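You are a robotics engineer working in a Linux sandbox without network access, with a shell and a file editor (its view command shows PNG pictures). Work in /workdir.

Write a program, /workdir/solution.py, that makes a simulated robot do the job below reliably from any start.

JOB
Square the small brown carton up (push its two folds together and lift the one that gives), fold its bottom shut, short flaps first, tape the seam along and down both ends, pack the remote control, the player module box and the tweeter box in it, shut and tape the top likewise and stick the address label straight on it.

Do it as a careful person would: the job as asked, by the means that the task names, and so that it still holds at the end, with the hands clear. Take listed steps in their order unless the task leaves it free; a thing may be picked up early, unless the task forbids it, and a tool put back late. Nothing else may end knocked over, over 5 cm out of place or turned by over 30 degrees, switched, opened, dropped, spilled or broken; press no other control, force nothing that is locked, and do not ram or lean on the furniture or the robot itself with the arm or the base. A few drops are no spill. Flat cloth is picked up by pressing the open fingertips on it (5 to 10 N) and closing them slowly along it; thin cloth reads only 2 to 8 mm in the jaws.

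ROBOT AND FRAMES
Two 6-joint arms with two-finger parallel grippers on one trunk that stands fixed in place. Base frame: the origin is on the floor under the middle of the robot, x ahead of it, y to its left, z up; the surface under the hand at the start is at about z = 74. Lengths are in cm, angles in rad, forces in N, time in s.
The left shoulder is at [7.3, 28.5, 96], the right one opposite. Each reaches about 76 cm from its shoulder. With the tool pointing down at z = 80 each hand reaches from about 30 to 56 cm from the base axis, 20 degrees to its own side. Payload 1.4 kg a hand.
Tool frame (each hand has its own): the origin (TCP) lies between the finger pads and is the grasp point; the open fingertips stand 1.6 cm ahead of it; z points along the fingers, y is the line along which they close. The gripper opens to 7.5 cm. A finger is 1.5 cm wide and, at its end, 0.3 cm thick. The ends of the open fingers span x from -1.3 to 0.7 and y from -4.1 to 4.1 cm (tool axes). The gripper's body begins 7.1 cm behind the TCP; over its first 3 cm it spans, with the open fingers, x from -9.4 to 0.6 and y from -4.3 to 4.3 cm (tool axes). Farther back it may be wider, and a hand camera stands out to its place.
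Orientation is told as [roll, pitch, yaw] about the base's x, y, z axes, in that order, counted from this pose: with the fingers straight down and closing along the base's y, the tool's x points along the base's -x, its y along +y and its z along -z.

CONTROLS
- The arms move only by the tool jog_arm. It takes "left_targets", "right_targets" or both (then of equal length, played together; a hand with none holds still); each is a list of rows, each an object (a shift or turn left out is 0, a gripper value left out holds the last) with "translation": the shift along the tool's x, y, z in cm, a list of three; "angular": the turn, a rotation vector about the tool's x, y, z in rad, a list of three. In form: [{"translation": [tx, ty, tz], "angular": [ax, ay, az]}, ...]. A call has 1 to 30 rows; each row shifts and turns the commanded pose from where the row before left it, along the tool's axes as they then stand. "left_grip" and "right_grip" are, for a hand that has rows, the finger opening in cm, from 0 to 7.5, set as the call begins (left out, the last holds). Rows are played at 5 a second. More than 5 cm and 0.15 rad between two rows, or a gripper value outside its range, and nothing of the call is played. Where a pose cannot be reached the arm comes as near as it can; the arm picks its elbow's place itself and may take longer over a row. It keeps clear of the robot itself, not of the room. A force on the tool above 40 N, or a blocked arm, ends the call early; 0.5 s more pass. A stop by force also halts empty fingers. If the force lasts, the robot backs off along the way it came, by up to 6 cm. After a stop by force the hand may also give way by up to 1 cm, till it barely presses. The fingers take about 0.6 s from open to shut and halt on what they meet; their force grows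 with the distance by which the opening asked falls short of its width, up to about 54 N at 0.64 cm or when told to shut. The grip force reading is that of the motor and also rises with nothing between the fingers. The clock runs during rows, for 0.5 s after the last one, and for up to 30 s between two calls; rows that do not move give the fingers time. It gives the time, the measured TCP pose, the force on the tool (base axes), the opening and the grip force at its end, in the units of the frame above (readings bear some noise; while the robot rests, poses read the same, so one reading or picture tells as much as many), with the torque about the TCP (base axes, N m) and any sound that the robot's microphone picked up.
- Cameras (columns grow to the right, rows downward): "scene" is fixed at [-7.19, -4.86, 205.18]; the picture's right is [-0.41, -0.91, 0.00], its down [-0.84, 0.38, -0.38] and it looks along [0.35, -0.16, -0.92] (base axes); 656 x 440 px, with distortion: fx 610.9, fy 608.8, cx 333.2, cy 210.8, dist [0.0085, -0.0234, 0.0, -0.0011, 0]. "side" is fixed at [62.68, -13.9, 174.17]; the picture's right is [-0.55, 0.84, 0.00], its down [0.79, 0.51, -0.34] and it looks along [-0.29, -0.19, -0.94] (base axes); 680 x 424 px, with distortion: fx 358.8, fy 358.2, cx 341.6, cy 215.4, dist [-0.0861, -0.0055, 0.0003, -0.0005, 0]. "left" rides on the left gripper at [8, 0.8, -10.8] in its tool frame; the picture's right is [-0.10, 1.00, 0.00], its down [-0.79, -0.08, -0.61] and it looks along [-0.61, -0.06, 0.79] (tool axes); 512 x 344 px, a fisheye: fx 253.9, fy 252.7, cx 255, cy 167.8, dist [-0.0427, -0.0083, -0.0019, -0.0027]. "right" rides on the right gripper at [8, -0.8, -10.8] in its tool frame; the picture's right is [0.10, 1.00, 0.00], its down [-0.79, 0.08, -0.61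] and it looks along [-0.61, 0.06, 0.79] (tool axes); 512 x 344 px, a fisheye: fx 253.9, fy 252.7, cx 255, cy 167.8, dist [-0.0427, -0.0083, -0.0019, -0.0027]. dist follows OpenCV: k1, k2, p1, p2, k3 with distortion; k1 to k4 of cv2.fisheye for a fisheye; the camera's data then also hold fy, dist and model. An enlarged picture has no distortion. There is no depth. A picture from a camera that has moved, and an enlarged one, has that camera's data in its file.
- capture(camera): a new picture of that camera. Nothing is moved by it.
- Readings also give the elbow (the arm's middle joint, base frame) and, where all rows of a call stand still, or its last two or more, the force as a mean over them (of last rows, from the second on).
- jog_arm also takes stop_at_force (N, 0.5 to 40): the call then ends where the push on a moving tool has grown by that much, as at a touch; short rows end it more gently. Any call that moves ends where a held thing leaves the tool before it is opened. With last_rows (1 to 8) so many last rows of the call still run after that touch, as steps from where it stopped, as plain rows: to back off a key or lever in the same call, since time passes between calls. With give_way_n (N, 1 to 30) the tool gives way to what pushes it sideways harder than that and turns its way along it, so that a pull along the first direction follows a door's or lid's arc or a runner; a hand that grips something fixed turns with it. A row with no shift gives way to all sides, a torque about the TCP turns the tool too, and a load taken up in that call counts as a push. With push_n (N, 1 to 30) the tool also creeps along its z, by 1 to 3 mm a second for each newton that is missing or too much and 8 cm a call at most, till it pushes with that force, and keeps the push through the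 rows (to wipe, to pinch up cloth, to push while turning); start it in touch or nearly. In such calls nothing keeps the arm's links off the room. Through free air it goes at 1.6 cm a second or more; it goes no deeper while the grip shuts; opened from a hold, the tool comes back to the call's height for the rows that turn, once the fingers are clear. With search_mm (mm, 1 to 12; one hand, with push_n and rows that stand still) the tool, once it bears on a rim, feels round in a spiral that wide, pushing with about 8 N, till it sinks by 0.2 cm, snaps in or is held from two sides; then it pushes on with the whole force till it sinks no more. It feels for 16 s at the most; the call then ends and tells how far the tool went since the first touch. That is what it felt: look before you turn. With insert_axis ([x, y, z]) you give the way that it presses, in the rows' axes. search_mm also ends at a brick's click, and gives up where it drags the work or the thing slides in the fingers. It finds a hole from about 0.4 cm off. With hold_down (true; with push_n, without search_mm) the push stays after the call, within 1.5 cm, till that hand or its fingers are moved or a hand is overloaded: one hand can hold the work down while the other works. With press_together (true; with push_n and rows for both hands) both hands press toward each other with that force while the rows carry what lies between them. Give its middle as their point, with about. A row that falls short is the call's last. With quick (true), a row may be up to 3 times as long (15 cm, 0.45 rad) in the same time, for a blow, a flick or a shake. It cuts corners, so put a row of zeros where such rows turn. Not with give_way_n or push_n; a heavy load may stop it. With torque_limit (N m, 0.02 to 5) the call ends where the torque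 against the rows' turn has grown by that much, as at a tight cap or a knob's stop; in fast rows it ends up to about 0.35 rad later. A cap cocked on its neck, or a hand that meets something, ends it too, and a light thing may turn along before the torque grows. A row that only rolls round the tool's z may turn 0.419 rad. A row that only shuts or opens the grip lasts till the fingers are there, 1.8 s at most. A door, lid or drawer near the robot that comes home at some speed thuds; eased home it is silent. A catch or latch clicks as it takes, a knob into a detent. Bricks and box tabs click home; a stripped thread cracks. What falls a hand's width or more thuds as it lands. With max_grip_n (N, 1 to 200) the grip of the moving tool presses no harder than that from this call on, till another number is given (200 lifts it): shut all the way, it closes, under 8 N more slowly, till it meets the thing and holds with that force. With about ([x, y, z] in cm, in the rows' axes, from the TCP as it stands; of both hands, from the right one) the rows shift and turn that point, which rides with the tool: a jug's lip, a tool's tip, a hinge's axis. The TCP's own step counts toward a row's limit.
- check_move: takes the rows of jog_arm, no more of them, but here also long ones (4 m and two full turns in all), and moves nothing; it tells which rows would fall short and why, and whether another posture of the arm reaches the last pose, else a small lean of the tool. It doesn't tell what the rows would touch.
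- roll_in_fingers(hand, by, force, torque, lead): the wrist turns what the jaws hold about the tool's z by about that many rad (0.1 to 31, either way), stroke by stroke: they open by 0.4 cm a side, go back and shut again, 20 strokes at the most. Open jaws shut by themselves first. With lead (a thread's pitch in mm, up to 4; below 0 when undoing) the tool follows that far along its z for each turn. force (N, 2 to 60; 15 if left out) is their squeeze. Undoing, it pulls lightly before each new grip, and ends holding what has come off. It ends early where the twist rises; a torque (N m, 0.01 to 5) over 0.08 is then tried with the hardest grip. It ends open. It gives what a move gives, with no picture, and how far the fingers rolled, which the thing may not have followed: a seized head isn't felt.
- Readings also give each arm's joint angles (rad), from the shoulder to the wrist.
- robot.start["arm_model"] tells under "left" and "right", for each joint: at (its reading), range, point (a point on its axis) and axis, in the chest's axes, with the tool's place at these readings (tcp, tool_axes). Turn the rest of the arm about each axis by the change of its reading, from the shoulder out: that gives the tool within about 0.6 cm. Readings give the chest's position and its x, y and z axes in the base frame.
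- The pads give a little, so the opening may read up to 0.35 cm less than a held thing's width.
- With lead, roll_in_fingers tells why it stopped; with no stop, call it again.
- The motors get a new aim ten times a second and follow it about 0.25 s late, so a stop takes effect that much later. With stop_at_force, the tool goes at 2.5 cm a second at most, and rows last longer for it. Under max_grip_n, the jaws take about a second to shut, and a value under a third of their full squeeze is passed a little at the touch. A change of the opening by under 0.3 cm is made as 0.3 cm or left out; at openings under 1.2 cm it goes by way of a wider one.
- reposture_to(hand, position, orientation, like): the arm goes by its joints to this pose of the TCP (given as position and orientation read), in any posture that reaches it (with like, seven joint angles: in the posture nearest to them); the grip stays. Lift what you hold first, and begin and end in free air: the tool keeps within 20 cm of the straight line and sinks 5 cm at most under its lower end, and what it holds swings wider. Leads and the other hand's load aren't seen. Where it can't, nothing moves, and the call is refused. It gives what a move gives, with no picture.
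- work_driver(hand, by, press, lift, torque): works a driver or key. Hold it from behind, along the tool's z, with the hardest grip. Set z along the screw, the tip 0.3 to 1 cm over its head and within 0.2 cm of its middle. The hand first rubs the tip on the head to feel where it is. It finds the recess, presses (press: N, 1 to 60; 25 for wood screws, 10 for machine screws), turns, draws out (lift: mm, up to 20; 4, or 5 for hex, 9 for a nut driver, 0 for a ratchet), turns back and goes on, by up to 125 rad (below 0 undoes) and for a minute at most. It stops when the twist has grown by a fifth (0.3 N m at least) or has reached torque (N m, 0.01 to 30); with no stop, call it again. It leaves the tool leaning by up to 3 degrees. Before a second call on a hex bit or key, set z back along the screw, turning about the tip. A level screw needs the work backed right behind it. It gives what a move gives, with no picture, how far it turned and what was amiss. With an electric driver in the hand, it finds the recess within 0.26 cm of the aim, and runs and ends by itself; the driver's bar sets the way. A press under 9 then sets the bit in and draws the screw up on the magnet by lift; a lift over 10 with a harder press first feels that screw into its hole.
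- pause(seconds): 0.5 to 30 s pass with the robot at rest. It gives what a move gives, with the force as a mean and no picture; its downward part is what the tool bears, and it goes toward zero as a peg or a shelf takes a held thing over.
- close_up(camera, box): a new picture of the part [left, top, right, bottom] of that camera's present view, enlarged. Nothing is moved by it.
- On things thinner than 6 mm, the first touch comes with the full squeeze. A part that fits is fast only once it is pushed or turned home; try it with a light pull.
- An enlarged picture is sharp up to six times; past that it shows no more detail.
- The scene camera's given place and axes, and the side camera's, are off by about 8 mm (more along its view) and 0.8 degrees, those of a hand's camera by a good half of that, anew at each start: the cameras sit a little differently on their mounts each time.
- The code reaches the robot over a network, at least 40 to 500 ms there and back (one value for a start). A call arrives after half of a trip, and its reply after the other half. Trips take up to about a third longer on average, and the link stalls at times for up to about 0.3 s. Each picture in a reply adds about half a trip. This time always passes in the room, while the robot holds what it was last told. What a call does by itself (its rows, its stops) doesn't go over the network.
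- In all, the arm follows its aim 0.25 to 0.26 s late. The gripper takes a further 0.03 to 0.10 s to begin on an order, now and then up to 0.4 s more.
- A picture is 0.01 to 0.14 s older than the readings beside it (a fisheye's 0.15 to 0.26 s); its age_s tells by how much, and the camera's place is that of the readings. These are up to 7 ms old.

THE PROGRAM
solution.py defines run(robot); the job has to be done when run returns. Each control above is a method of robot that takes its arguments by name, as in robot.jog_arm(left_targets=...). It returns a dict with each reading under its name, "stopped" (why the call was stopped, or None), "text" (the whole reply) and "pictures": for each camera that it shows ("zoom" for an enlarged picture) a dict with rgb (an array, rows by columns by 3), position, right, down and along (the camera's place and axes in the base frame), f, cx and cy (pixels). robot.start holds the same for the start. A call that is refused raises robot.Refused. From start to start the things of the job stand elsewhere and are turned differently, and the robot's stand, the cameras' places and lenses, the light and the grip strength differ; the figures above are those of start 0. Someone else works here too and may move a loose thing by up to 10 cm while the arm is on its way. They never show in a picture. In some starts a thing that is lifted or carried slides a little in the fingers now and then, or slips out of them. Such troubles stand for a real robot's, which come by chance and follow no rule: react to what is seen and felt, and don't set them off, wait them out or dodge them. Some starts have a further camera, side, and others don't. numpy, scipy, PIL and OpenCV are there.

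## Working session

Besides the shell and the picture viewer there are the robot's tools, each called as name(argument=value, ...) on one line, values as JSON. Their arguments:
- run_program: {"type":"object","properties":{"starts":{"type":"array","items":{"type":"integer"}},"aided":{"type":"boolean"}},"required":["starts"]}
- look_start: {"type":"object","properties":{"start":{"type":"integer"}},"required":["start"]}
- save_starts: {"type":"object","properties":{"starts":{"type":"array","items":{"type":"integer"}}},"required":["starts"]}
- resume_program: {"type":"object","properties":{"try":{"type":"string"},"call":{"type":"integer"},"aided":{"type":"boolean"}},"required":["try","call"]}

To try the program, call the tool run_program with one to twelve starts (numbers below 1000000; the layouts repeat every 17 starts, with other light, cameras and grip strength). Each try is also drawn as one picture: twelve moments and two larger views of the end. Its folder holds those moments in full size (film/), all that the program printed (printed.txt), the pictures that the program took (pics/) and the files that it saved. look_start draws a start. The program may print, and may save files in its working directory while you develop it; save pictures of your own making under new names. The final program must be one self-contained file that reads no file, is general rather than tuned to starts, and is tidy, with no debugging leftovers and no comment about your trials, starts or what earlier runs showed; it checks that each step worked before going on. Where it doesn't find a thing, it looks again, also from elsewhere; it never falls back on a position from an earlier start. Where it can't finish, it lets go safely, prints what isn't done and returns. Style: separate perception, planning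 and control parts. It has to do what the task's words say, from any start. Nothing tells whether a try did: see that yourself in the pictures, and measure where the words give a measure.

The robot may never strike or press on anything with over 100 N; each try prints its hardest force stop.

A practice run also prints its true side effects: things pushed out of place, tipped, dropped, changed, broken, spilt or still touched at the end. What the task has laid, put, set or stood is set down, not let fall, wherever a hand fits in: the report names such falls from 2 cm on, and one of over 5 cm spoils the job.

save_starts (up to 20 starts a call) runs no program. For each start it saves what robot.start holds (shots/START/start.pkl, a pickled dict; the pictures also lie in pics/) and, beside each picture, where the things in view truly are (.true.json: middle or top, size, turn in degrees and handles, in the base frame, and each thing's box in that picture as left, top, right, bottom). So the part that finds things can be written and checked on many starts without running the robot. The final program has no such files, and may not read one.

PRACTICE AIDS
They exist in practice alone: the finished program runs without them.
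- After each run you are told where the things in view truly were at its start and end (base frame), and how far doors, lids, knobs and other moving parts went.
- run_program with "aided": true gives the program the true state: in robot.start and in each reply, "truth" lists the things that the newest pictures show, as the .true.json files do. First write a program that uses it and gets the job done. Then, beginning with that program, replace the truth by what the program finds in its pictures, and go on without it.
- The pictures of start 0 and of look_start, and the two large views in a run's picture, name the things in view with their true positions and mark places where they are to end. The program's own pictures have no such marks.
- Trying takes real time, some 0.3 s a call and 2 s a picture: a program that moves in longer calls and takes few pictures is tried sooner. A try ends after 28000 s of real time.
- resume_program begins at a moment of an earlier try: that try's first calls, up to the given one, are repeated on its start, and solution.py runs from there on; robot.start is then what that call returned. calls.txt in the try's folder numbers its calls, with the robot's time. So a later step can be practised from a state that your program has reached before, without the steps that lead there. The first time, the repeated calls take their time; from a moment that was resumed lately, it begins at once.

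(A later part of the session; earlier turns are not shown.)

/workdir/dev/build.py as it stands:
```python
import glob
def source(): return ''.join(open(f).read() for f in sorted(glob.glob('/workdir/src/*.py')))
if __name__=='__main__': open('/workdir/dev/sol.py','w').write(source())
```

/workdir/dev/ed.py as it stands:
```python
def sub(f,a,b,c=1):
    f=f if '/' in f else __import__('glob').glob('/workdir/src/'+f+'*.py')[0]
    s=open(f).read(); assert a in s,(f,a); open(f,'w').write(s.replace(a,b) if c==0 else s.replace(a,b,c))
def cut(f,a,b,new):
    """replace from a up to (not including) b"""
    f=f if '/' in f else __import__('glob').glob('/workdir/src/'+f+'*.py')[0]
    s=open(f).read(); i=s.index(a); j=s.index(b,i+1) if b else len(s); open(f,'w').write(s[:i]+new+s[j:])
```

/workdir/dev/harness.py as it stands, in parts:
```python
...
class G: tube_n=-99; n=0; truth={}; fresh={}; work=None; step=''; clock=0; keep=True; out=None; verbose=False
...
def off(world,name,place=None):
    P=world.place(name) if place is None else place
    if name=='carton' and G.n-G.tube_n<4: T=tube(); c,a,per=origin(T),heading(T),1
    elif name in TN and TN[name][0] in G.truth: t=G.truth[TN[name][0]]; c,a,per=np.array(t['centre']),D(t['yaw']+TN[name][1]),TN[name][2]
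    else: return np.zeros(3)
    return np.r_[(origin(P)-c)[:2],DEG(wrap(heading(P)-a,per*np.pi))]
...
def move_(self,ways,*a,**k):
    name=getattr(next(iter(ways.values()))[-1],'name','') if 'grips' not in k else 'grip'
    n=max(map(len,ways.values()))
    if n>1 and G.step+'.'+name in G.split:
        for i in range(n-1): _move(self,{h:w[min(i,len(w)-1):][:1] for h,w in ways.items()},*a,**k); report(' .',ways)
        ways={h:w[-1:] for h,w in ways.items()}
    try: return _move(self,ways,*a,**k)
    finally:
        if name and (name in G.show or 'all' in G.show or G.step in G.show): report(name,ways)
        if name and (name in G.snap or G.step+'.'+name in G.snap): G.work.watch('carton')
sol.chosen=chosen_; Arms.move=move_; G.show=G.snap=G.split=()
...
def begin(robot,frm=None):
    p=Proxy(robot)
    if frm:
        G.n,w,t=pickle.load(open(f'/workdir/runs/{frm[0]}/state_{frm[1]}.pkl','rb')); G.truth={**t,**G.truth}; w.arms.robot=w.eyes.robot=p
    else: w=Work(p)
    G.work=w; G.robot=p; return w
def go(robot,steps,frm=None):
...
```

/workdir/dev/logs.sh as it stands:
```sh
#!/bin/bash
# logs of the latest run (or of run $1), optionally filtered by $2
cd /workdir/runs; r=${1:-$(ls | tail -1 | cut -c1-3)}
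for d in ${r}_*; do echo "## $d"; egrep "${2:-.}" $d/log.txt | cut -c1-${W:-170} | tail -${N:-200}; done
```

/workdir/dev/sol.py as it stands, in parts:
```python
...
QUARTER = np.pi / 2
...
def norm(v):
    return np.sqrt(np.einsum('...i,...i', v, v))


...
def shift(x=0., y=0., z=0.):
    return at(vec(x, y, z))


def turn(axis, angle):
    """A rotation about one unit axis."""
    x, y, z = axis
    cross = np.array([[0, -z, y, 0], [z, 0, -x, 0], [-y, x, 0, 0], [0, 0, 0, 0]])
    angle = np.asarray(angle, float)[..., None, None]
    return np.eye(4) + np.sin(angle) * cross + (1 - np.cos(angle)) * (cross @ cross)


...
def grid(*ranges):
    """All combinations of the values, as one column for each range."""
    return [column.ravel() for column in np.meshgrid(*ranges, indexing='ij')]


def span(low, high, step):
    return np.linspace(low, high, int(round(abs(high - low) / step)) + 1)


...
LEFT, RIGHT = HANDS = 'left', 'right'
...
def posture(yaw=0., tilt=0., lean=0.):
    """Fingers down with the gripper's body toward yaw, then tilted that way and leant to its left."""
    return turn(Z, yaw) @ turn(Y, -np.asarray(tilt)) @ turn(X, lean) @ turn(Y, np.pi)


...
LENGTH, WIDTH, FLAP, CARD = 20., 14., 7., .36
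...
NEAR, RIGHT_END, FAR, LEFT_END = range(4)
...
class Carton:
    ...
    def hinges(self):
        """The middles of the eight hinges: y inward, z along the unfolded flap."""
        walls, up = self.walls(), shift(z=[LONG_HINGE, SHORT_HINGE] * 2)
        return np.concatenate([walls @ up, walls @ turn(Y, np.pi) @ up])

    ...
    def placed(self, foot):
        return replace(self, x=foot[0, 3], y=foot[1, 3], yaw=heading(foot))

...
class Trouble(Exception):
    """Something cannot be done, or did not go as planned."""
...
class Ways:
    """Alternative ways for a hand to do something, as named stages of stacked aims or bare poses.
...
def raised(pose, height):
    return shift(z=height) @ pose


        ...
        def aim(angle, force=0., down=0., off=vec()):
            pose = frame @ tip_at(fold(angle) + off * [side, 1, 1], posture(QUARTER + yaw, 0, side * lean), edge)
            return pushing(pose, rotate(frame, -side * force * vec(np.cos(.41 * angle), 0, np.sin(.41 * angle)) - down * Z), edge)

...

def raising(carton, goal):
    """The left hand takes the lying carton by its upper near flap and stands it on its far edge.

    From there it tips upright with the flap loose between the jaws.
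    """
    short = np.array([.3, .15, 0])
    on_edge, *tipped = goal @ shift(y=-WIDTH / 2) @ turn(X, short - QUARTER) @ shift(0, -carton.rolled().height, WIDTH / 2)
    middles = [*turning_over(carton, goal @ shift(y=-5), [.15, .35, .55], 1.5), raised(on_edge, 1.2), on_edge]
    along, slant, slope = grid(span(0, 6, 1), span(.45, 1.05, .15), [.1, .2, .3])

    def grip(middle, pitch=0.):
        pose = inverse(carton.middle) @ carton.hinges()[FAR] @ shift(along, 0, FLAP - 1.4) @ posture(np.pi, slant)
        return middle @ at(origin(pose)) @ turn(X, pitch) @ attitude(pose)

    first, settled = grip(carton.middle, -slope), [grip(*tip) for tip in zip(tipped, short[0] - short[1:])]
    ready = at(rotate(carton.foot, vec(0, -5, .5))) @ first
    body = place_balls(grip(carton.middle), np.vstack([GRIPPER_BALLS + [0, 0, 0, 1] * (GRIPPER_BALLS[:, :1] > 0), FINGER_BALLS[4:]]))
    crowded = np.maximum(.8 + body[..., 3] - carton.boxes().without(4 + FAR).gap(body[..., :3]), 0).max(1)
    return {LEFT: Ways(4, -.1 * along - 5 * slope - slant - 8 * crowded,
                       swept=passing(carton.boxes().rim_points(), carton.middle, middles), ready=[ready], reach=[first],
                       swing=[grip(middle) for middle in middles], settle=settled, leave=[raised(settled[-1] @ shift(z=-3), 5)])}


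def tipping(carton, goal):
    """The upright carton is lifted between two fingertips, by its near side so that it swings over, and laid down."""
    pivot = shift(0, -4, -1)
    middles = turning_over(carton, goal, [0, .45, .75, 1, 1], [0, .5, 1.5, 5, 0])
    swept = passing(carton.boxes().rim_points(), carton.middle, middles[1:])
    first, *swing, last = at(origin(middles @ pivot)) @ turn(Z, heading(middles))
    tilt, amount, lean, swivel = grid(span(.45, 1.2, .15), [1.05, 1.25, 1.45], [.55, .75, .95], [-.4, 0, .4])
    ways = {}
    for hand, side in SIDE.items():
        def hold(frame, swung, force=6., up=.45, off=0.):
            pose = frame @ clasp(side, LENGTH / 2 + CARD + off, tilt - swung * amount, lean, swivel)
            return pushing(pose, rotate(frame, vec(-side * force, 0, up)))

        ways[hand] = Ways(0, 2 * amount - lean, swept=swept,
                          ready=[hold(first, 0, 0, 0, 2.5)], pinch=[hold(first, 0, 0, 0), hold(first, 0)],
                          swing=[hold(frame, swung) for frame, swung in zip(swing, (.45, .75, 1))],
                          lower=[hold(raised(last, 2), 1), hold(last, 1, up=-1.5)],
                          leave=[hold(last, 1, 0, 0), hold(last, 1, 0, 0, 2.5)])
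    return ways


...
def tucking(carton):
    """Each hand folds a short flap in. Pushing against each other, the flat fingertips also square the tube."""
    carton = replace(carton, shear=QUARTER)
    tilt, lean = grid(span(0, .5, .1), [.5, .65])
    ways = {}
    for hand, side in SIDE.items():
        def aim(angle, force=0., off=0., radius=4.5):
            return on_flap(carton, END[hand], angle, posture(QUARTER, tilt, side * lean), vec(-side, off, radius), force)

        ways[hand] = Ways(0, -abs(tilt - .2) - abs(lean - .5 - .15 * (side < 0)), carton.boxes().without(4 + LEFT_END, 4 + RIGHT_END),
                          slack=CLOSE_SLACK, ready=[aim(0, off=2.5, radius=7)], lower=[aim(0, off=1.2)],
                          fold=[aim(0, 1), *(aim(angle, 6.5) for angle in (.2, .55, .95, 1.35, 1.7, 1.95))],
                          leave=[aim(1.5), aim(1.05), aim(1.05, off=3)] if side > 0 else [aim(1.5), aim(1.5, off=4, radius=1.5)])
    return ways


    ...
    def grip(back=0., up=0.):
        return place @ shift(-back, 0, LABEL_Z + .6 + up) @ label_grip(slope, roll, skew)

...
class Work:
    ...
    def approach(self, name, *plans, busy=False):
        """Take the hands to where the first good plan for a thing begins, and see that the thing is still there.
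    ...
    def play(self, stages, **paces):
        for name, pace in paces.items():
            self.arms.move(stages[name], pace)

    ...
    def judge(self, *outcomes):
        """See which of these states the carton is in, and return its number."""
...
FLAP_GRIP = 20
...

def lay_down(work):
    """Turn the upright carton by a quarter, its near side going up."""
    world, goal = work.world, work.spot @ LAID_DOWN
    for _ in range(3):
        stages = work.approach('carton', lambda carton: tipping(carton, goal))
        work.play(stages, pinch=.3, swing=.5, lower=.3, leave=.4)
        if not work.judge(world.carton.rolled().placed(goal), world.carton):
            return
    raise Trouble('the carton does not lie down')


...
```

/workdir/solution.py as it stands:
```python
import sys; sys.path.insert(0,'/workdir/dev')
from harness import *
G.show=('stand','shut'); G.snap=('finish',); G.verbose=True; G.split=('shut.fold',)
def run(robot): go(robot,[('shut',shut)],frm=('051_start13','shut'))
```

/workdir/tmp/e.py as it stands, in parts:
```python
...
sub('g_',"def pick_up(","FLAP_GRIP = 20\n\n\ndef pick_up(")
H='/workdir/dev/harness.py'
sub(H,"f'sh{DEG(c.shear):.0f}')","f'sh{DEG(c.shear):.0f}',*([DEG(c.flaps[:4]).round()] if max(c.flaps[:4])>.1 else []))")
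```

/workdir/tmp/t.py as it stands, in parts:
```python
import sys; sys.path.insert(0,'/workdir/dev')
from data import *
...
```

resume_program(try="051_start13", call=133, aided=true)

```text
start 13: the program ran to its end; ended at 174 s after 0 calls; force stops 0; side effects: none; picture: runs/054_start13/film.png
truly, at the start (base frame, cm): remote control middle [49.3, -3.3, 74.9], turned 35.0 degrees; small brown carton inside top [38.9, -20.3, 81.3], turned -116.0 degrees; player module box middle [54.9, 6.9, 75.4], turned 176.0 degrees; tweeter box middle [67.2, 10.1, 75.8], turned -76.0 degrees; address label middle [70.3, -0.8, 81.5], turned -118.0 degrees; small brown carton back bottom flap middle [29.1, -31.1, 75.1], turned to 0.0 degrees (shut 90.0, open 0.0); small brown carton back wall middle [36.6, -34.7, 75.1], turned to 178.0 degrees (shut 90.0, open 0.0); small brown carton front bottom flap middle [35.2, -18.5, 74.2], turned to 0.0 degrees (shut 90.0, open 0.0); small brown carton left bottom flap middle [36.8, -15.9, 74.8], turned to 0.0 degrees (shut 90.0, open 0.0); small brown carton left wall middle [44.0, -19.4, 74.8], turned to 2.0 degrees (shut 90.0, open 0.0); small brown carton back top flap middle [44.2, -38.4, 75.1], turned to 0.0 degrees (shut 90.0, open 0.0); small brown carton front top flap middle [50.3, -25.8, 74.2], turned to 0.0 degrees (shut 90.0, open 0.0); small brown carton left top flap middle [51.2, -22.9, 74.8], turned to 0.0 degrees (shut 90.0, open 0.0); red tape gun middle [17.7, -51.4, 76.9], turned -17.0 degrees; carton leaflet middle [52.1, -55.2, 87.3], turned -125.0 degrees
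truly, at the end (base frame, cm): small brown carton middle [35.1, -15.7, 85.9], turned -95.0 degrees; remote control middle [65.4, -24.1, 74.9], turned -63.0 degrees; small brown carton inside top [42.2, -16.3, 90.1], turned -95.0 degrees; player module box middle [54.9, 6.9, 75.4], turned 176.0 degrees; tweeter box middle [67.2, 10.1, 75.8], turned -76.0 degrees; address label middle [70.3, -0.8, 81.5], turned -118.0 degrees; small brown carton back bottom flap middle [49.0, -19.4, 94.3], turned to -1.2 degrees (shut 90.0, open 0.0); small brown carton left bottom flap middle [42.9, -7.4, 93.9], turned to 0.0 degrees (shut 90.0, open 0.0); small brown carton front bottom flap middle [35.1, -15.7, 94.3], turned to 0.2 degrees (shut 90.0, open 0.0); small brown carton right bottom flap middle [41.1, -27.7, 93.9], turned to -0.0 degrees (shut 90.0, open 0.0); small brown carton back wall middle [49.0, -19.4, 85.9], turned to 100.4 degrees (shut 90.0, open 0.0); small brown carton left wall middle [42.9, -7.4, 85.9], turned to 79.6 degrees (shut 90.0, open 0.0); small brown carton right wall middle [41.1, -27.7, 85.9], turned to 79.6 degrees (shut 90.0, open 0.0); small brown carton back top flap middle [48.9, -19.4, 77.5], turned to 0.3 degrees (shut 90.0, open 0.0); small brown carton front top flap middle [35.1, -15.7, 77.5], turned to 1.2 degrees (shut 90.0, open 0.0); small brown carton right top flap middle [41.1, -27.7, 77.9], turned to -0.0 degrees (shut 90.0, open 0.0)
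truly, parts that move: small brown carton back bottom flap turns from 90 (shut) to 0 (open) degrees: 0 at the start, -1.2 to 0 on the way, -1.2 at the end; small brown carton back wall turns from 90 (shut) to 0 (open) degrees: 178 at the start, 100.4 to 178 on the way, 100.4 at the end; small brown carton front bottom flap turns from 90 (shut) to 0 (open) degrees: 0 at the start, 0 to 0.2 on the way, 0.2 at the end; small brown carton left bottom flap turns from 90 (shut) to 0 (open) degrees: 0 at the start, 0 to 0 on the way, 0 at the end; small brown carton left wall turns from 90 (shut) to 0 (open) degrees: 2 at the start, 2 to 79.6 on the way, 79.6 at the end; small brown carton back top flap turns from 90 (shut) to 0 (open) degrees: 0 at the start, 0 to 0.3 on the way, 0.3 at the end; small brown carton front top flap turns from 90 (shut) to 0 (open) degrees: 0 at the start, 0 to 1.2 on the way, 1.2 at the end; small brown carton left top flap turns from 90 (shut) to 0 (open) degrees: 0 at the start, 0 to 0 on the way, 0 at the end
```

```bash
cd /workdir && W=220 dev/logs.sh
```

```text
## 054_start13
133 == shut t=174 cpu=0
133 FAIL ValueError operands could not be broadcast together with shapes (12,1,11,41,1) (1,12,12,1,41) shut:2186 approach:1897 choose:1160 ball_gaps:300
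133 == fail t=174 cpu=0
```

```bash
cd /workdir && python3 - <<'E'
import sys; sys.path.insert(0,'dev')
from ed import *
sub('d2',"leave=[aim(1.5), aim(1.05), aim(1.05, off=3)] if side > 0 else [aim(1.5), aim(1.5, off=4, radius=1.5)])","leave=[aim(1.5), aim(1.05, off=3) if side > 0 else aim(1.5, off=4, radius=1.5)])")
sub('dev/harness.py',"w.arms.robot=w.eyes.robot=p\n","w.arms.robot=w.eyes.robot=p\n        if getattr(G,'dry',0): robot.T=dict(w.arms.commands); robot.r.update(w.arms.readings); robot.r.pop('truth',0); robot.r['text']=''\n")
E
grep -n "def read_joints" -A6 src/c1*.py
cat > dev/dry.sh <<'E'
#!/bin/bash
cd /workdir; python3 dev/build.py && python3 dev/fake.py ${@:-0} 2>&1 | egrep -v "^[0-9]+ (F |fit|see)" | tail -${N:-4} | cut -c1-200
E
chmod +x dev/dry.sh; dev/dry.sh
```

```text
40:def read_joints(readings, hand):
41-    return solve_joints(hand, read_pose(readings, hand))[0]
42-
43-
44-def log_colours(rgb):
45-    """The warmth, yellowness and lightness of each pixel, as logarithms."""
46-    red, green, blue = cv2.split(np.log(cv2.GaussianBlur(np.float32(rgb), (0, 0), .8) + 4))
-- 0
133 == shut t=0 cpu=0
172 == end t=243 cpu=1
```

resume_program(try="051_start13", call=133, aided=true)

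```text
start 13: the program ran to its end; ended at 255 s after 67 calls; force stops 0; side effects: pk carton back bottom is still touched; picture: runs/055_start13/film.png
truly, at the start (base frame, cm): remote control middle [49.3, -3.3, 74.9], turned 35.0 degrees; small brown carton inside top [38.9, -20.3, 81.3], turned -116.0 degrees; player module box middle [54.9, 6.9, 75.4], turned 176.0 degrees; tweeter box middle [67.2, 10.1, 75.8], turned -76.0 degrees; address label middle [70.3, -0.8, 81.5], turned -118.0 degrees; small brown carton back bottom flap middle [29.1, -31.1, 75.1], turned to 0.0 degrees (shut 90.0, open 0.0); small brown carton back wall middle [36.6, -34.7, 75.1], turned to 178.0 degrees (shut 90.0, open 0.0); small brown carton front bottom flap middle [35.2, -18.5, 74.2], turned to 0.0 degrees (shut 90.0, open 0.0); small brown carton left bottom flap middle [36.8, -15.9, 74.8], turned to 0.0 degrees (shut 90.0, open 0.0); small brown carton left wall middle [44.0, -19.4, 74.8], turned to 2.0 degrees (shut 90.0, open 0.0); small brown carton back top flap middle [44.2, -38.4, 75.1], turned to 0.0 degrees (shut 90.0, open 0.0); small brown carton front top flap middle [50.3, -25.8, 74.2], turned to 0.0 degrees (shut 90.0, open 0.0); small brown carton left top flap middle [51.2, -22.9, 74.8], turned to 0.0 degrees (shut 90.0, open 0.0); red tape gun middle [17.7, -51.4, 76.9], turned -17.0 degrees; carton leaflet middle [52.1, -55.2, 87.3], turned -125.0 degrees
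truly, at the end (base frame, cm): small brown carton middle [44.1, -22.5, 85.9], turned -20.0 degrees; remote control middle [65.7, -24.2, 74.9], turned -62.0 degrees; small brown carton inside top [46.6, -15.8, 90.1], turned -20.0 degrees; player module box middle [54.9, 6.9, 75.4], turned 176.0 degrees; tweeter box middle [67.2, 10.1, 75.8], turned -76.0 degrees; address label middle [70.3, -0.8, 81.5], turned -118.0 degrees; small brown carton front bottom flap middle [44.1, -22.5, 94.3], turned to 0.8 degrees (shut 90.0, open 0.0); small brown carton left bottom flap middle [40.3, -14.7, 93.9], turned to 0.2 degrees (shut 90.0, open 0.0); small brown carton left top flap middle [40.3, -14.7, 77.9], turned to -0.2 degrees (shut 90.0, open 0.0); small brown carton left wall middle [40.3, -14.7, 85.9], turned to 55.9 degrees (shut 90.0, open 0.0); small brown carton back bottom flap middle [55.6, -13.8, 94.3], turned to -2.7 degrees (shut 90.0, open 0.0); small brown carton right bottom flap middle [59.3, -21.8, 93.9], turned to 0.6 degrees (shut 90.0, open 0.0); small brown carton front top flap middle [44.1, -22.5, 77.5], turned to 0.1 degrees (shut 90.0, open 0.0); small brown carton back wall middle [55.6, -14.0, 85.9], turned to 124.1 degrees (shut 90.0, open 0.0); small brown carton back top flap middle [55.6, -14.0, 77.5], turned to -0.1 degrees (shut 90.0, open 0.0); small brown carton right wall middle [59.3, -21.8, 85.9], turned to 55.9 degrees (shut 90.0, open 0.0)
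truly, parts that move: small brown carton back bottom flap turns from 90 (shut) to 0 (open) degrees: 0 at the start, -2.7 to 0 on the way, -2.7 at the end; small brown carton back wall turns from 90 (shut) to 0 (open) degrees: 178 at the start, 100.4 to 178 on the way, 124.1 at the end; small brown carton front bottom flap turns from 90 (shut) to 0 (open) degrees: 0 at the start, -0.2 to 13.4 on the way, 0.8 at the end; small brown carton left bottom flap turns from 90 (shut) to 0 (open) degrees: 0 at the start, -8.8 to 3.2 on the way, 0.2 at the end; small brown carton left wall turns from 90 (shut) to 0 (open) degrees: 2 at the start, 2 to 79.6 on the way, 55.9 at the end; small brown carton back top flap turns from 90 (shut) to 0 (open) degrees: 0 at the start, -2.4 to 1.7 on the way, -0.1 at the end; small brown carton front top flap turns from 90 (shut) to 0 (open) degrees: 0 at the start, -1.1 to 2.3 on the way, 0.1 at the end; small brown carton left top flap turns from 90 (shut) to 0 (open) degrees: 0 at the start, -0.2 to 0.3 on the way, -0.2 at the end
```

```bash
cd /workdir && W=220 dev/logs.sh
```

```text
## 055_start13
133 == shut t=174 cpu=0
138 fit leriscsi 0.62 [0.2 -0.2 0.4] sh80
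139 lower [42 -17.6 11.9] y-95 r90 Rw80 l [0.1 -0 -0] r [-0.2 -0.1 0.1]
140 [42.1 -18.1 11.9] y-94 r90 Rb3 Rw80 l [0.2 0.2 0.2] r [-0.2 -0 0]
141 [43.4 -18.6 11.9] y-65 r90 Kb-3 Lb3 Rw50 l [1.4 -0.8 0.4] r [-1.8 -0.6 0.5]
142 [44.5 -19.4 11.9] y-51 r90 Kb-3 Rw56 l [1.3 -1.3 -0.6] r [-1.7 -0.8 -0.3]
143 [45.4 -19.1 11.9] y-48 r90 Kb-3 Rw60 l [-0 -1.6 -2.5] r [-0.8 -0.9 -0.9]
144 [46 -18.6 11.9] y-49 r90 Kb-3 Fb4 Rw62 l [-1.6 -2 -3.8] r [0.1 -0.5 -1]
145 [47 -18.1 11.9] y-46 r90 Kb-3 Fb3 Rw62 l [-2.2 -1.3 -3.2] r [1 -0 -1.1]
146 fold [47.1 -18.4 11.9] y-45 r90 Rw64 l [-3.3 -1.5 -4.6] r [1.8 -0.8 -2.3]
147 leave [47.1 -18.4 11.9] y-45 r90 Kb-3 Rw64 r [0 -0.2 0]
151 fit leriscsi 0.20 [-4.1 1 -43.6] sh90 [0 59 -1 110]
151 fit leriscsi 0.17 [-4.7 -0.4 -31.3] sh91 [1 64 -1 108]
152 grip [49.6 -15.7 11.9] y-36 r90 Kb-3 Fb3 Rw49 r [0.2 0.2 0.7]
153 [51.2 -14.8 11.9] y-35 r90 Kb-3 Fb3 Rw44 r [0.1 0 0.7]
154 [53.1 -13.4 11.9] y-29 r90 Kb-3 Fb3 Rw37 r [-0.1 0.2 0.6]
155 [54.2 -11.7 11.9] y-19 r90 Kb-3 Fb3 Rw28 r [0.4 -0 0.2]
156 fold [54.9 -10.2 12] y-8 r91 Kb-3 Rw28 r [0.6 -0.6 -1.4]
157 leave [57.5 -11.5 13.2] y-10 r109 Kb-3 Rw52 l [-0.1 0.1 0]
162 fit leriscsi 0.04 [-18 -6.5 -86.7] sh90 [0 89 -1 89]
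162 fit leriscsi 0.01 [20.1 -31.8 -83.4] sh90 [0 89 -1 89]
163 reach [57.6 -11.5 13.2] y-10 r110 Kb-3 Rw53 l [0 -0.1 -0.1]
164 grip [57.6 -11.5 13.2] y-10 r110 Kb-3 Rw54 l [0.2 0 -0]
165 start [57.7 -11.5 13.2] y-10 r110 Kb-3 Rw54 l [-0 0.1 -0]
166 leave [56.5 -16.5 11.9] y-9 r90 Kb-3 Rw58 r [-0.2 -0.1 0.1]
167 finish [56.5 -16.5 11.9] y-9 r90 Kb-3 Rw58 l [-0.1 0.1 -0.1]
176 fit leriscsi 0.09 [-14.5 -1.8 -89.7] sh90 [58 89 -1 89]
176 fit leriscsi 0.01 [22.2 -23.8 77.5] sh90 [56 89 -1 89]
177 [55.5 -16.5 11.9] y-10 r90 Kb-3 Rw59 r [-0.3 1.5 0.9] l [-0.1 0.1 -0]
178 [51.2 -15.8 11.9] y-11 r90 Kb-3 Rw60 r [-0.5 -0.3 1.1] l [-0.2 1.6 0.1]
179 [51.2 -15.8 11.9] y-10 r90 Kb-3 Rw61 r [-0.5 1.7 2.1] l [-0.1 1.5 0.1]
180 [51.2 -15.8 11.9] y-11 r90 Kb-3 Fb4 Rw61 r [-0.8 3 3.7] l [0 0.6 -0.2]
181 fold [51.2 -15.8 11.9] y-11 r90 Kb-3 Fb12 Lb-3 Rw61 r [-1.8 3.5 5.2] l [-0 -0.3 -0.5]
182 grip [51.2 -15.8 11.9] y-11 r90 Kb-3 Fb12 Lb-3 Rw61 l [-0 -0.3 -0.5]
183 back [51.2 -15.8 11.9] y-11 r90 Kb-3 Fb12 Lb-3 Rw61 l [0.1 -0.1 -0.3]
184 leave [51.2 -15.8 11.9] y-11 r90 Kb-3 Fb12 Lb-3 Rw61 l [0.1 0.3 -0.1]
189 fit leriscsi 0.16 [-6.8 -2.8 -85.8] sh89 [32 89 90 89]
189 fit leriscsi 0.08 [18.9 12.1 89.6] sh90 [31 89 90 89]
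190 lower [51.2 -15.8 11.9] y-11 r90 Kb-3 Fb13 Lb-3 Rw61 l [-0.1 -0.1 -0.3]
191 [51.2 -15.8 11.9] y-11 r90 Kb-3 Fb13 Lb-3 Rw61 l [-0.2 -1.1 0.2]
192 [52.5 -17.3 11.9] y-11 r90 Kb-3 Fb13 Lb-7 Rw45 l [-1.8 0.7 -1.6]
193 [52.7 -17.6 11.9] y-11 r90 Kb-3 Fb13 Lb-7 Rw43 l [-2.2 0.3 -2.1]
194 fold [52.8 -17.9 11.9] y-11 r90 Kb-3 Fb13 Lb-8 Rw40 l [-1.8 -0.2 -1.5]
195 press [53.1 -18.6 11.9] y-11 r90 Kb-3 Fb13 Lb-9 Rw34 l [-8 -6.5 -11.3]
200 fit leriscsi 0.10 [-6.9 1.1 -76.3] sh90 [90 89 90 89]
200 fit leriscsi 0.14 [-1.8 0.9 -47.6] sh90 [90 89 90 89]
200 == end t=254 cpu=4
```

```bash
cd /workdir
python3 - <<'E'
import sys; sys.path.insert(0,'dev')
from ed import *
sub('d2',"def raising(","""def flap_grip(carton, flap, along, slant):
    \"\"\"Tool poses with the jaws round a flap's edge, slanted along it to the right or away from the robot.\"\"\"
    return carton.hinges()[flap] @ turn(Z, np.pi * (flap >= FAR)) @ shift(along, 0, FLAP - 1.4) @ posture(0, slant)


def raising(""")
sub('d2',"carton.hinges()[FAR] @ shift(along, 0, FLAP - 1.4) @ posture(np.pi, slant)","flap_grip(carton, FAR, -along, slant)")
sub('d2',"def tipping(","""def truing(carton, goal):
    \"\"\"With the near and the right flap in their jaws, the hands slide the upright tube to its place and twist it past square.\"\"\"
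    states = [replace(carton, shear=shear).placed(goal) for shear in (QUARTER + .2, QUARTER + .03)]
    along, slant = grid([-4, -2], span(0, 1.05, .15))
    ways = {}
    for hand, flap in ((LEFT, NEAR), (RIGHT, RIGHT_END)):
        first, twisted, last = (flap_grip(state, flap, along, slant) for state in (carton, *states))
        ways[hand] = Ways(3.5, -slant, ready=[raised(first, 5.5)], lower=[first], twist=[twisted, last], leave=[raised(last, 5.5)])
    return ways


def tipping(""")
sub('g_job',"def lay_down(","""def true_up(work):
    \"\"\"Make the upright tube square again, since handling lets it spring back.\"\"\"
    arms, world = work.arms, work.world
    for _ in range(3):
        stages = work.approach('carton', lambda carton: truing(carton, work.spot))
        work.play(stages, lower=.6)
        arms.grip(dict.fromkeys(HANDS, 0), FLAP_GRIP)
        work.play(stages, twist=.3)
        arms.grip(dict.fromkeys(HANDS, 3))
        work.play(stages, leave=.7)
        work.judge(replace(world.carton, shear=QUARTER).placed(work.spot), world.carton)
        if abs(world.carton.shear - QUARTER) < .07:
            return
    raise Trouble('the carton does not stand square')


def lay_down(""")
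sub('d2',"fold=[aim(0, 1), *(aim(angle, 6.5) for angle in (.2, .55, .95, 1.35, 1.7, 1.95))]","fold=[aim(0, 1), aim(0, 5), *(aim(angle, 6.5) for angle in (.2, .55, .95, 1.35, 1.7, 1.95))]")
E
cat > solution.py <<'E'
import sys; sys.path.insert(0,'/workdir/dev')
from harness import *
G.show=('true','shut'); G.snap=('finish',); G.verbose=True; G.split=('shut.fold',); G.abort=True
def run(robot): go(robot,[('true',true_up),('shut',shut)],frm=('051_start13','shut'))
E
python3 - <<'E'
import sys; sys.path.insert(0,'/workdir/dev')
from ed import *
sub('/workdir/dev/harness.py',"        if name and (name in G.snap","        if getattr(G,'abort',0) and not getattr(G,'dry',0) and G.tube_n==G.n and G.step.startswith(('shut','tape')):\n            o=off(G.work.world,'carton')\n            if norm(o[:2])>5 or abs(o[2])>20: raise RuntimeError('dev abort')\n        if name and (name in G.snap")
E
dev/dry.sh
```

```text
-- 0
133 == true t=0 cpu=1
140 == shut t=187 cpu=1
180 == end t=257 cpu=1
```

resume_program(try="051_start13", call=133, aided=true)

```text
start 13: the program ran to its end; ended at 280 s after 89 calls; force stops 0; side effects: pk carton left bottom is still touched; pk carton front bottom is still touched; picture: runs/056_start13/film.png
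truly, at the start (base frame, cm): remote control middle [49.3, -3.3, 74.9], turned 35.0 degrees; small brown carton inside top [38.9, -20.3, 81.3], turned -116.0 degrees; player module box middle [54.9, 6.9, 75.4], turned 176.0 degrees; tweeter box middle [67.2, 10.1, 75.8], turned -76.0 degrees; address label middle [70.3, -0.8, 81.5], turned -118.0 degrees; small brown carton back bottom flap middle [29.1, -31.1, 75.1], turned to 0.0 degrees (shut 90.0, open 0.0); small brown carton back wall middle [36.6, -34.7, 75.1], turned to 178.0 degrees (shut 90.0, open 0.0); small brown carton front bottom flap middle [35.2, -18.5, 74.2], turned to 0.0 degrees (shut 90.0, open 0.0); small brown carton left bottom flap middle [36.8, -15.9, 74.8], turned to 0.0 degrees (shut 90.0, open 0.0); small brown carton left wall middle [44.0, -19.4, 74.8], turned to 2.0 degrees (shut 90.0, open 0.0); small brown carton back top flap middle [44.2, -38.4, 75.1], turned to 0.0 degrees (shut 90.0, open 0.0); small brown carton front top flap middle [50.3, -25.8, 74.2], turned to 0.0 degrees (shut 90.0, open 0.0); small brown carton left top flap middle [51.2, -22.9, 74.8], turned to 0.0 degrees (shut 90.0, open 0.0); red tape gun middle [17.7, -51.4, 76.9], turned -17.0 degrees; carton leaflet middle [52.1, -55.2, 87.3], turned -125.0 degrees
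truly, at the end (base frame, cm): small brown carton middle [28.0, -13.4, 85.6], turned -106.0 degrees; remote control middle [65.4, -24.1, 74.9], turned -63.0 degrees; small brown carton inside top [34.8, -15.3, 89.9], turned -106.0 degrees; player module box middle [54.9, 6.9, 75.4], turned 176.0 degrees; tweeter box middle [67.2, 10.1, 75.8], turned -76.0 degrees; address label middle [70.3, -0.8, 81.5], turned -118.0 degrees; small brown carton left bottom flap middle [36.6, -8.9, 90.0], turned to 93.0 degrees (shut 90.0, open 0.0); small brown carton back bottom flap middle [41.0, -17.1, 94.2], turned to 9.7 degrees (shut 90.0, open 0.0); small brown carton front bottom flap middle [31.3, -14.3, 90.5], turned to 90.4 degrees (shut 90.0, open 0.0); small brown carton left wall middle [37.6, -5.5, 85.7], turned to 89.6 degrees (shut 90.0, open 0.0); small brown carton back wall middle [41.8, -17.3, 85.9], turned to 90.4 degrees (shut 90.0, open 0.0); small brown carton right bottom flap middle [33.0, -21.7, 90.2], turned to 90.1 degrees (shut 90.0, open 0.0); small brown carton left top flap middle [37.8, -5.6, 77.7], turned to 0.3 degrees (shut 90.0, open 0.0); small brown carton front top flap middle [29.1, -13.7, 77.4], turned to 16.7 degrees (shut 90.0, open 0.0); small brown carton right wall middle [32.1, -25.1, 85.7], turned to 89.6 degrees (shut 90.0, open 0.0); small brown carton back top flap middle [42.2, -17.4, 77.5], turned to -4.6 degrees (shut 90.0, open 0.0)
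truly, parts that move: small brown carton back bottom flap turns from 90 (shut) to 0 (open) degrees: 0 at the start, -1.6 to 21.7 on the way, 9.7 at the end; small brown carton back wall turns from 90 (shut) to 0 (open) degrees: 178 at the start, 88.8 to 178 on the way, 90.4 at the end; small brown carton front bottom flap turns from 90 (shut) to 0 (open) degrees: 0 at the start, -0.8 to 90.4 on the way, 90.4 at the end; small brown carton left bottom flap turns from 90 (shut) to 0 (open) degrees: 0 at the start, 0 to 137.5 on the way, 93 at the end; small brown carton left wall turns from 90 (shut) to 0 (open) degrees: 2 at the start, 2 to 91.2 on the way, 89.6 at the end; small brown carton back top flap turns from 90 (shut) to 0 (open) degrees: 0 at the start, -6.2 to 0.4 on the way, -4.6 at the end; small brown carton front top flap turns from 90 (shut) to 0 (open) degrees: 0 at the start, 0 to 16.7 on the way, 16.7 at the end; small brown carton left top flap turns from 90 (shut) to 0 (open) degrees: 0 at the start, 0 to 0.3 on the way, 0.3 at the end
```

```bash
cd /workdir && W=220 dev/logs.sh
```

```text
## 056_start13
133 == true t=174 cpu=0
139 fit leriscsi 0.59 [0.2 -0.2 0.7] sh79
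140 lower [42 -17.6 11.9] y-95 r90 Rw80 l [0.1 0 -0.2] r [0.1 -0 0.1]
141 grip [41.9 -17.9 11.9] y-95 r90 Rw79 l [0.1 -0 -0.2] r [0.2 -0.1 -0.1]
142 twist [39.6 -18.1 12] y-95 r90 l [0.1 0.1 -0.1] r [0.1 -0.1 -0.1]
143 grip [39.6 -18.1 11.9] y-95 r90 l [0.1 0.1 -0.1] r [0.1 -0.1 -0.1]
144 leave [39.6 -18.1 11.9] y-95 r90 l [0.1 0.2 0.3] r [-0 -0.2 0.1]
148 fit leriscsi 0.57 [0.2 -0.1 -0] sh91
148 fit leriscsi 0.59 [0.3 -0.1 -0] sh91
148 == shut t=192 cpu=2
153 fit leriscsi 0.64 [0.3 -0.1 0.2] sh91
154 lower [39.6 -18.1 11.9] y-95 r90 l [0.1 -0.1 0.1] r [-0 0 -0]
155 [39.7 -18.4 11.9] y-95 r90 l [0.2 -0.1 0.1] r [-0.2 -0.1 0.1]
156 [39.6 -18.4 11.9] y-96 r90 Lb10 Rb10 l [0.7 -0.1 0.5] r [-0.8 -0.3 0.3]
157 [39.6 -18.3 11.9] y-95 r90 Lb21 Rb21 l [0.8 -0.1 0.5] r [-0.8 -0.3 0.3]
158 [39.5 -18.3 11.9] y-95 r90 Lb38 Rb40 l [0.9 -0.2 0.6] r [-0.8 -0.3 0.1]
159 [39.5 -18.3 11.9] y-95 r90 Lb60 Rb62 l [0.7 -0.3 0.4] r [-0.7 -0.3 -0]
160 [39.5 -18.2 11.9] y-95 r90 Lb92 Rb85 l [0.4 -0.4 -0.6] r [-0.4 -0.4 -0.3]
161 [39.5 -18.2 11.9] y-95 r90 Lb128 Rb109 l [-0.8 -0.4 -1.6] r [0.1 -0.4 -0.7]
162 fold [39.5 -18.3 11.9] y-95 r90 Lb131 Rb130 l [-0.7 -0.3 -0.6] r [0.6 -0.4 -1]
163 leave [39.8 -17.3 12.7] y-95 r90 Lb134 Rb66 Rw88 r [-0.1 0 0]
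167 fit leriscsi 0.49 [0.4 -0 0.2] sh88 [-1 67 -2 109]
168 grip [39.7 -16.6 12.9] y-96 r90 Lb138 Rb66 Rw88 r [-0.1 -0.1 0.1]
169 [39.7 -16.6 12.9] y-96 r90 Lb137 Rb71 Rw87 r [-0 0 0.4]
170 [39.8 -16.5 12.7] y-96 r90 Lb136 Rb103 Rw87 r [0.2 0.1 0.4]
171 [39.8 -16.5 12.5] y-96 r90 Lb135 Rb105 Rw87 r [0.7 -0.3 0]
172 fold [39.7 -16.6 12.4] y-96 r90 Lb134 Rb109 Rw87 r [0.6 -0.3 -0.4]
173 leave [39.7 -16.4 11.9] y-97 r90 Lb81 Rb98 Rw87 l [-0.1 0.1 -0.1]
178 fit leriscsi 0.61 [0.2 -0 -0.1] sh87 [-0 89 -2 89]
179 ready [39.6 -16.4 11.9] y-96 r90 Lb81 Rb102 Rw87 l [-0.2 0.1 -0.1]
180 reach [39.6 -16.4 11.9] y-96 r90 Lb81 Rb102 Rw87 l [0 -0 -0]
181 grip [39.6 -16.4 11.9] y-96 r90 Lb81 Rb102 Rw88 l [0.1 0.1 -0.1]
182 start [39.8 -16.4 12.2] y-99 r93 Fb33 Lb83 Rb108 l [0.3 0.2 1.2]
183 leave [39.6 -16.4 12.4] y-99 r93 Fb33 Lb83 Rb86 r [0.1 0.1 -0.1]
184 finish [39.6 -16.3 12.3] y-99 r93 Fb49 Lb86 Rb87 l [0.2 0.4 1.1]
193 fit leriscsi 0.58 [0.4 -0 0.2] sh90 [51 89 -4 89]
194 [39.5 -16.3 12.3] y-99 r93 Fb50 Lb86 Rb87 r [-0.1 0.5 -0.1] l [0.2 0.3 1.1]
195 [38.9 -16.2 11.9] y-102 r90 Kb12 Fb55 Lb87 Rb87 r [0.1 0.4 -0] l [0 -0.1 0.1]
196 [38.2 -16.1 11.9] y-103 r90 Kb15 Fb56 Lb87 Rb87 r [0.1 1.6 0.4] l [-0 -0.6 0.1]
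197 [37.5 -16 11.9] y-105 r90 Kb20 Fb56 Ft3 Lb87 Rb88 r [0.1 2.2 0.4] l [-0 -1 0.1]
198 fold [36.9 -15.9 11.9] y-106 r90 Kb21 Kt-3 Fb56 Lb87 Rb88 r [0.5 2.6 0.3] l [0.1 -1.4 0.1]
199 grip [36.9 -15.9 11.9] y-106 r90 Kb21 Kt-3 Fb51 Lb86 Rb87 l [0.1 -1.4 0.1]
200 back [36.9 -15.9 11.9] y-106 r90 Kb21 Kt-3 Fb36 Lb84 Rb86 l [0 -0.5 -0.3]
201 leave [36.8 -15.9 11.9] y-106 r90 Kb21 Kt-3 Fb29 Lb84 Rb84 l [-0.1 0.2 -0.3]
206 fit leriscsi 0.57 [0.3 -0.1 -0.3] sh90 [29 89 90 89]
211 fit leriscsi 0.56 [0.1 -0.1 -0.1] sh90 [29 89 90 89]
212 lower [36.6 -15.9 11.9] y-106 r90 Kb21 Kt-4 Fb29 Ft3 Lb84 Rb84 l [0 0.1 0.1]
213 [36.6 -15.8 11.9] y-106 r90 Kb21 Kt-4 Fb29 Ft3 Lb84 Rb84 l [-0.2 0.3 -0]
214 [36.9 -15.9 11.9] y-106 r90 Kb22 Fb54 Lb87 Rb87 l [-0.2 0.1 0]
215 [36.9 -15.9 11.9] y-106 r90 Kb22 Fb75 Lb89 Rb88 l [-0.1 -0.1 0]
216 fold [36.8 -15.8 11.9] y-106 r90 Kb21 Kt-3 Fb90 Ft3 Lb90 Rb90 l [0.2 -0 0.6]
217 press [36.4 -15.8 11.9] y-106 r90 Kb20 Kt-6 Fb90 Ft6 Lb91 Rb90 l [-0.2 -1.2 0.8]
222 fit leriscsi 0.48 [0.2 0 -0.2] sh90 [90 89 90 89]
222 == end t=278 cpu=6
```

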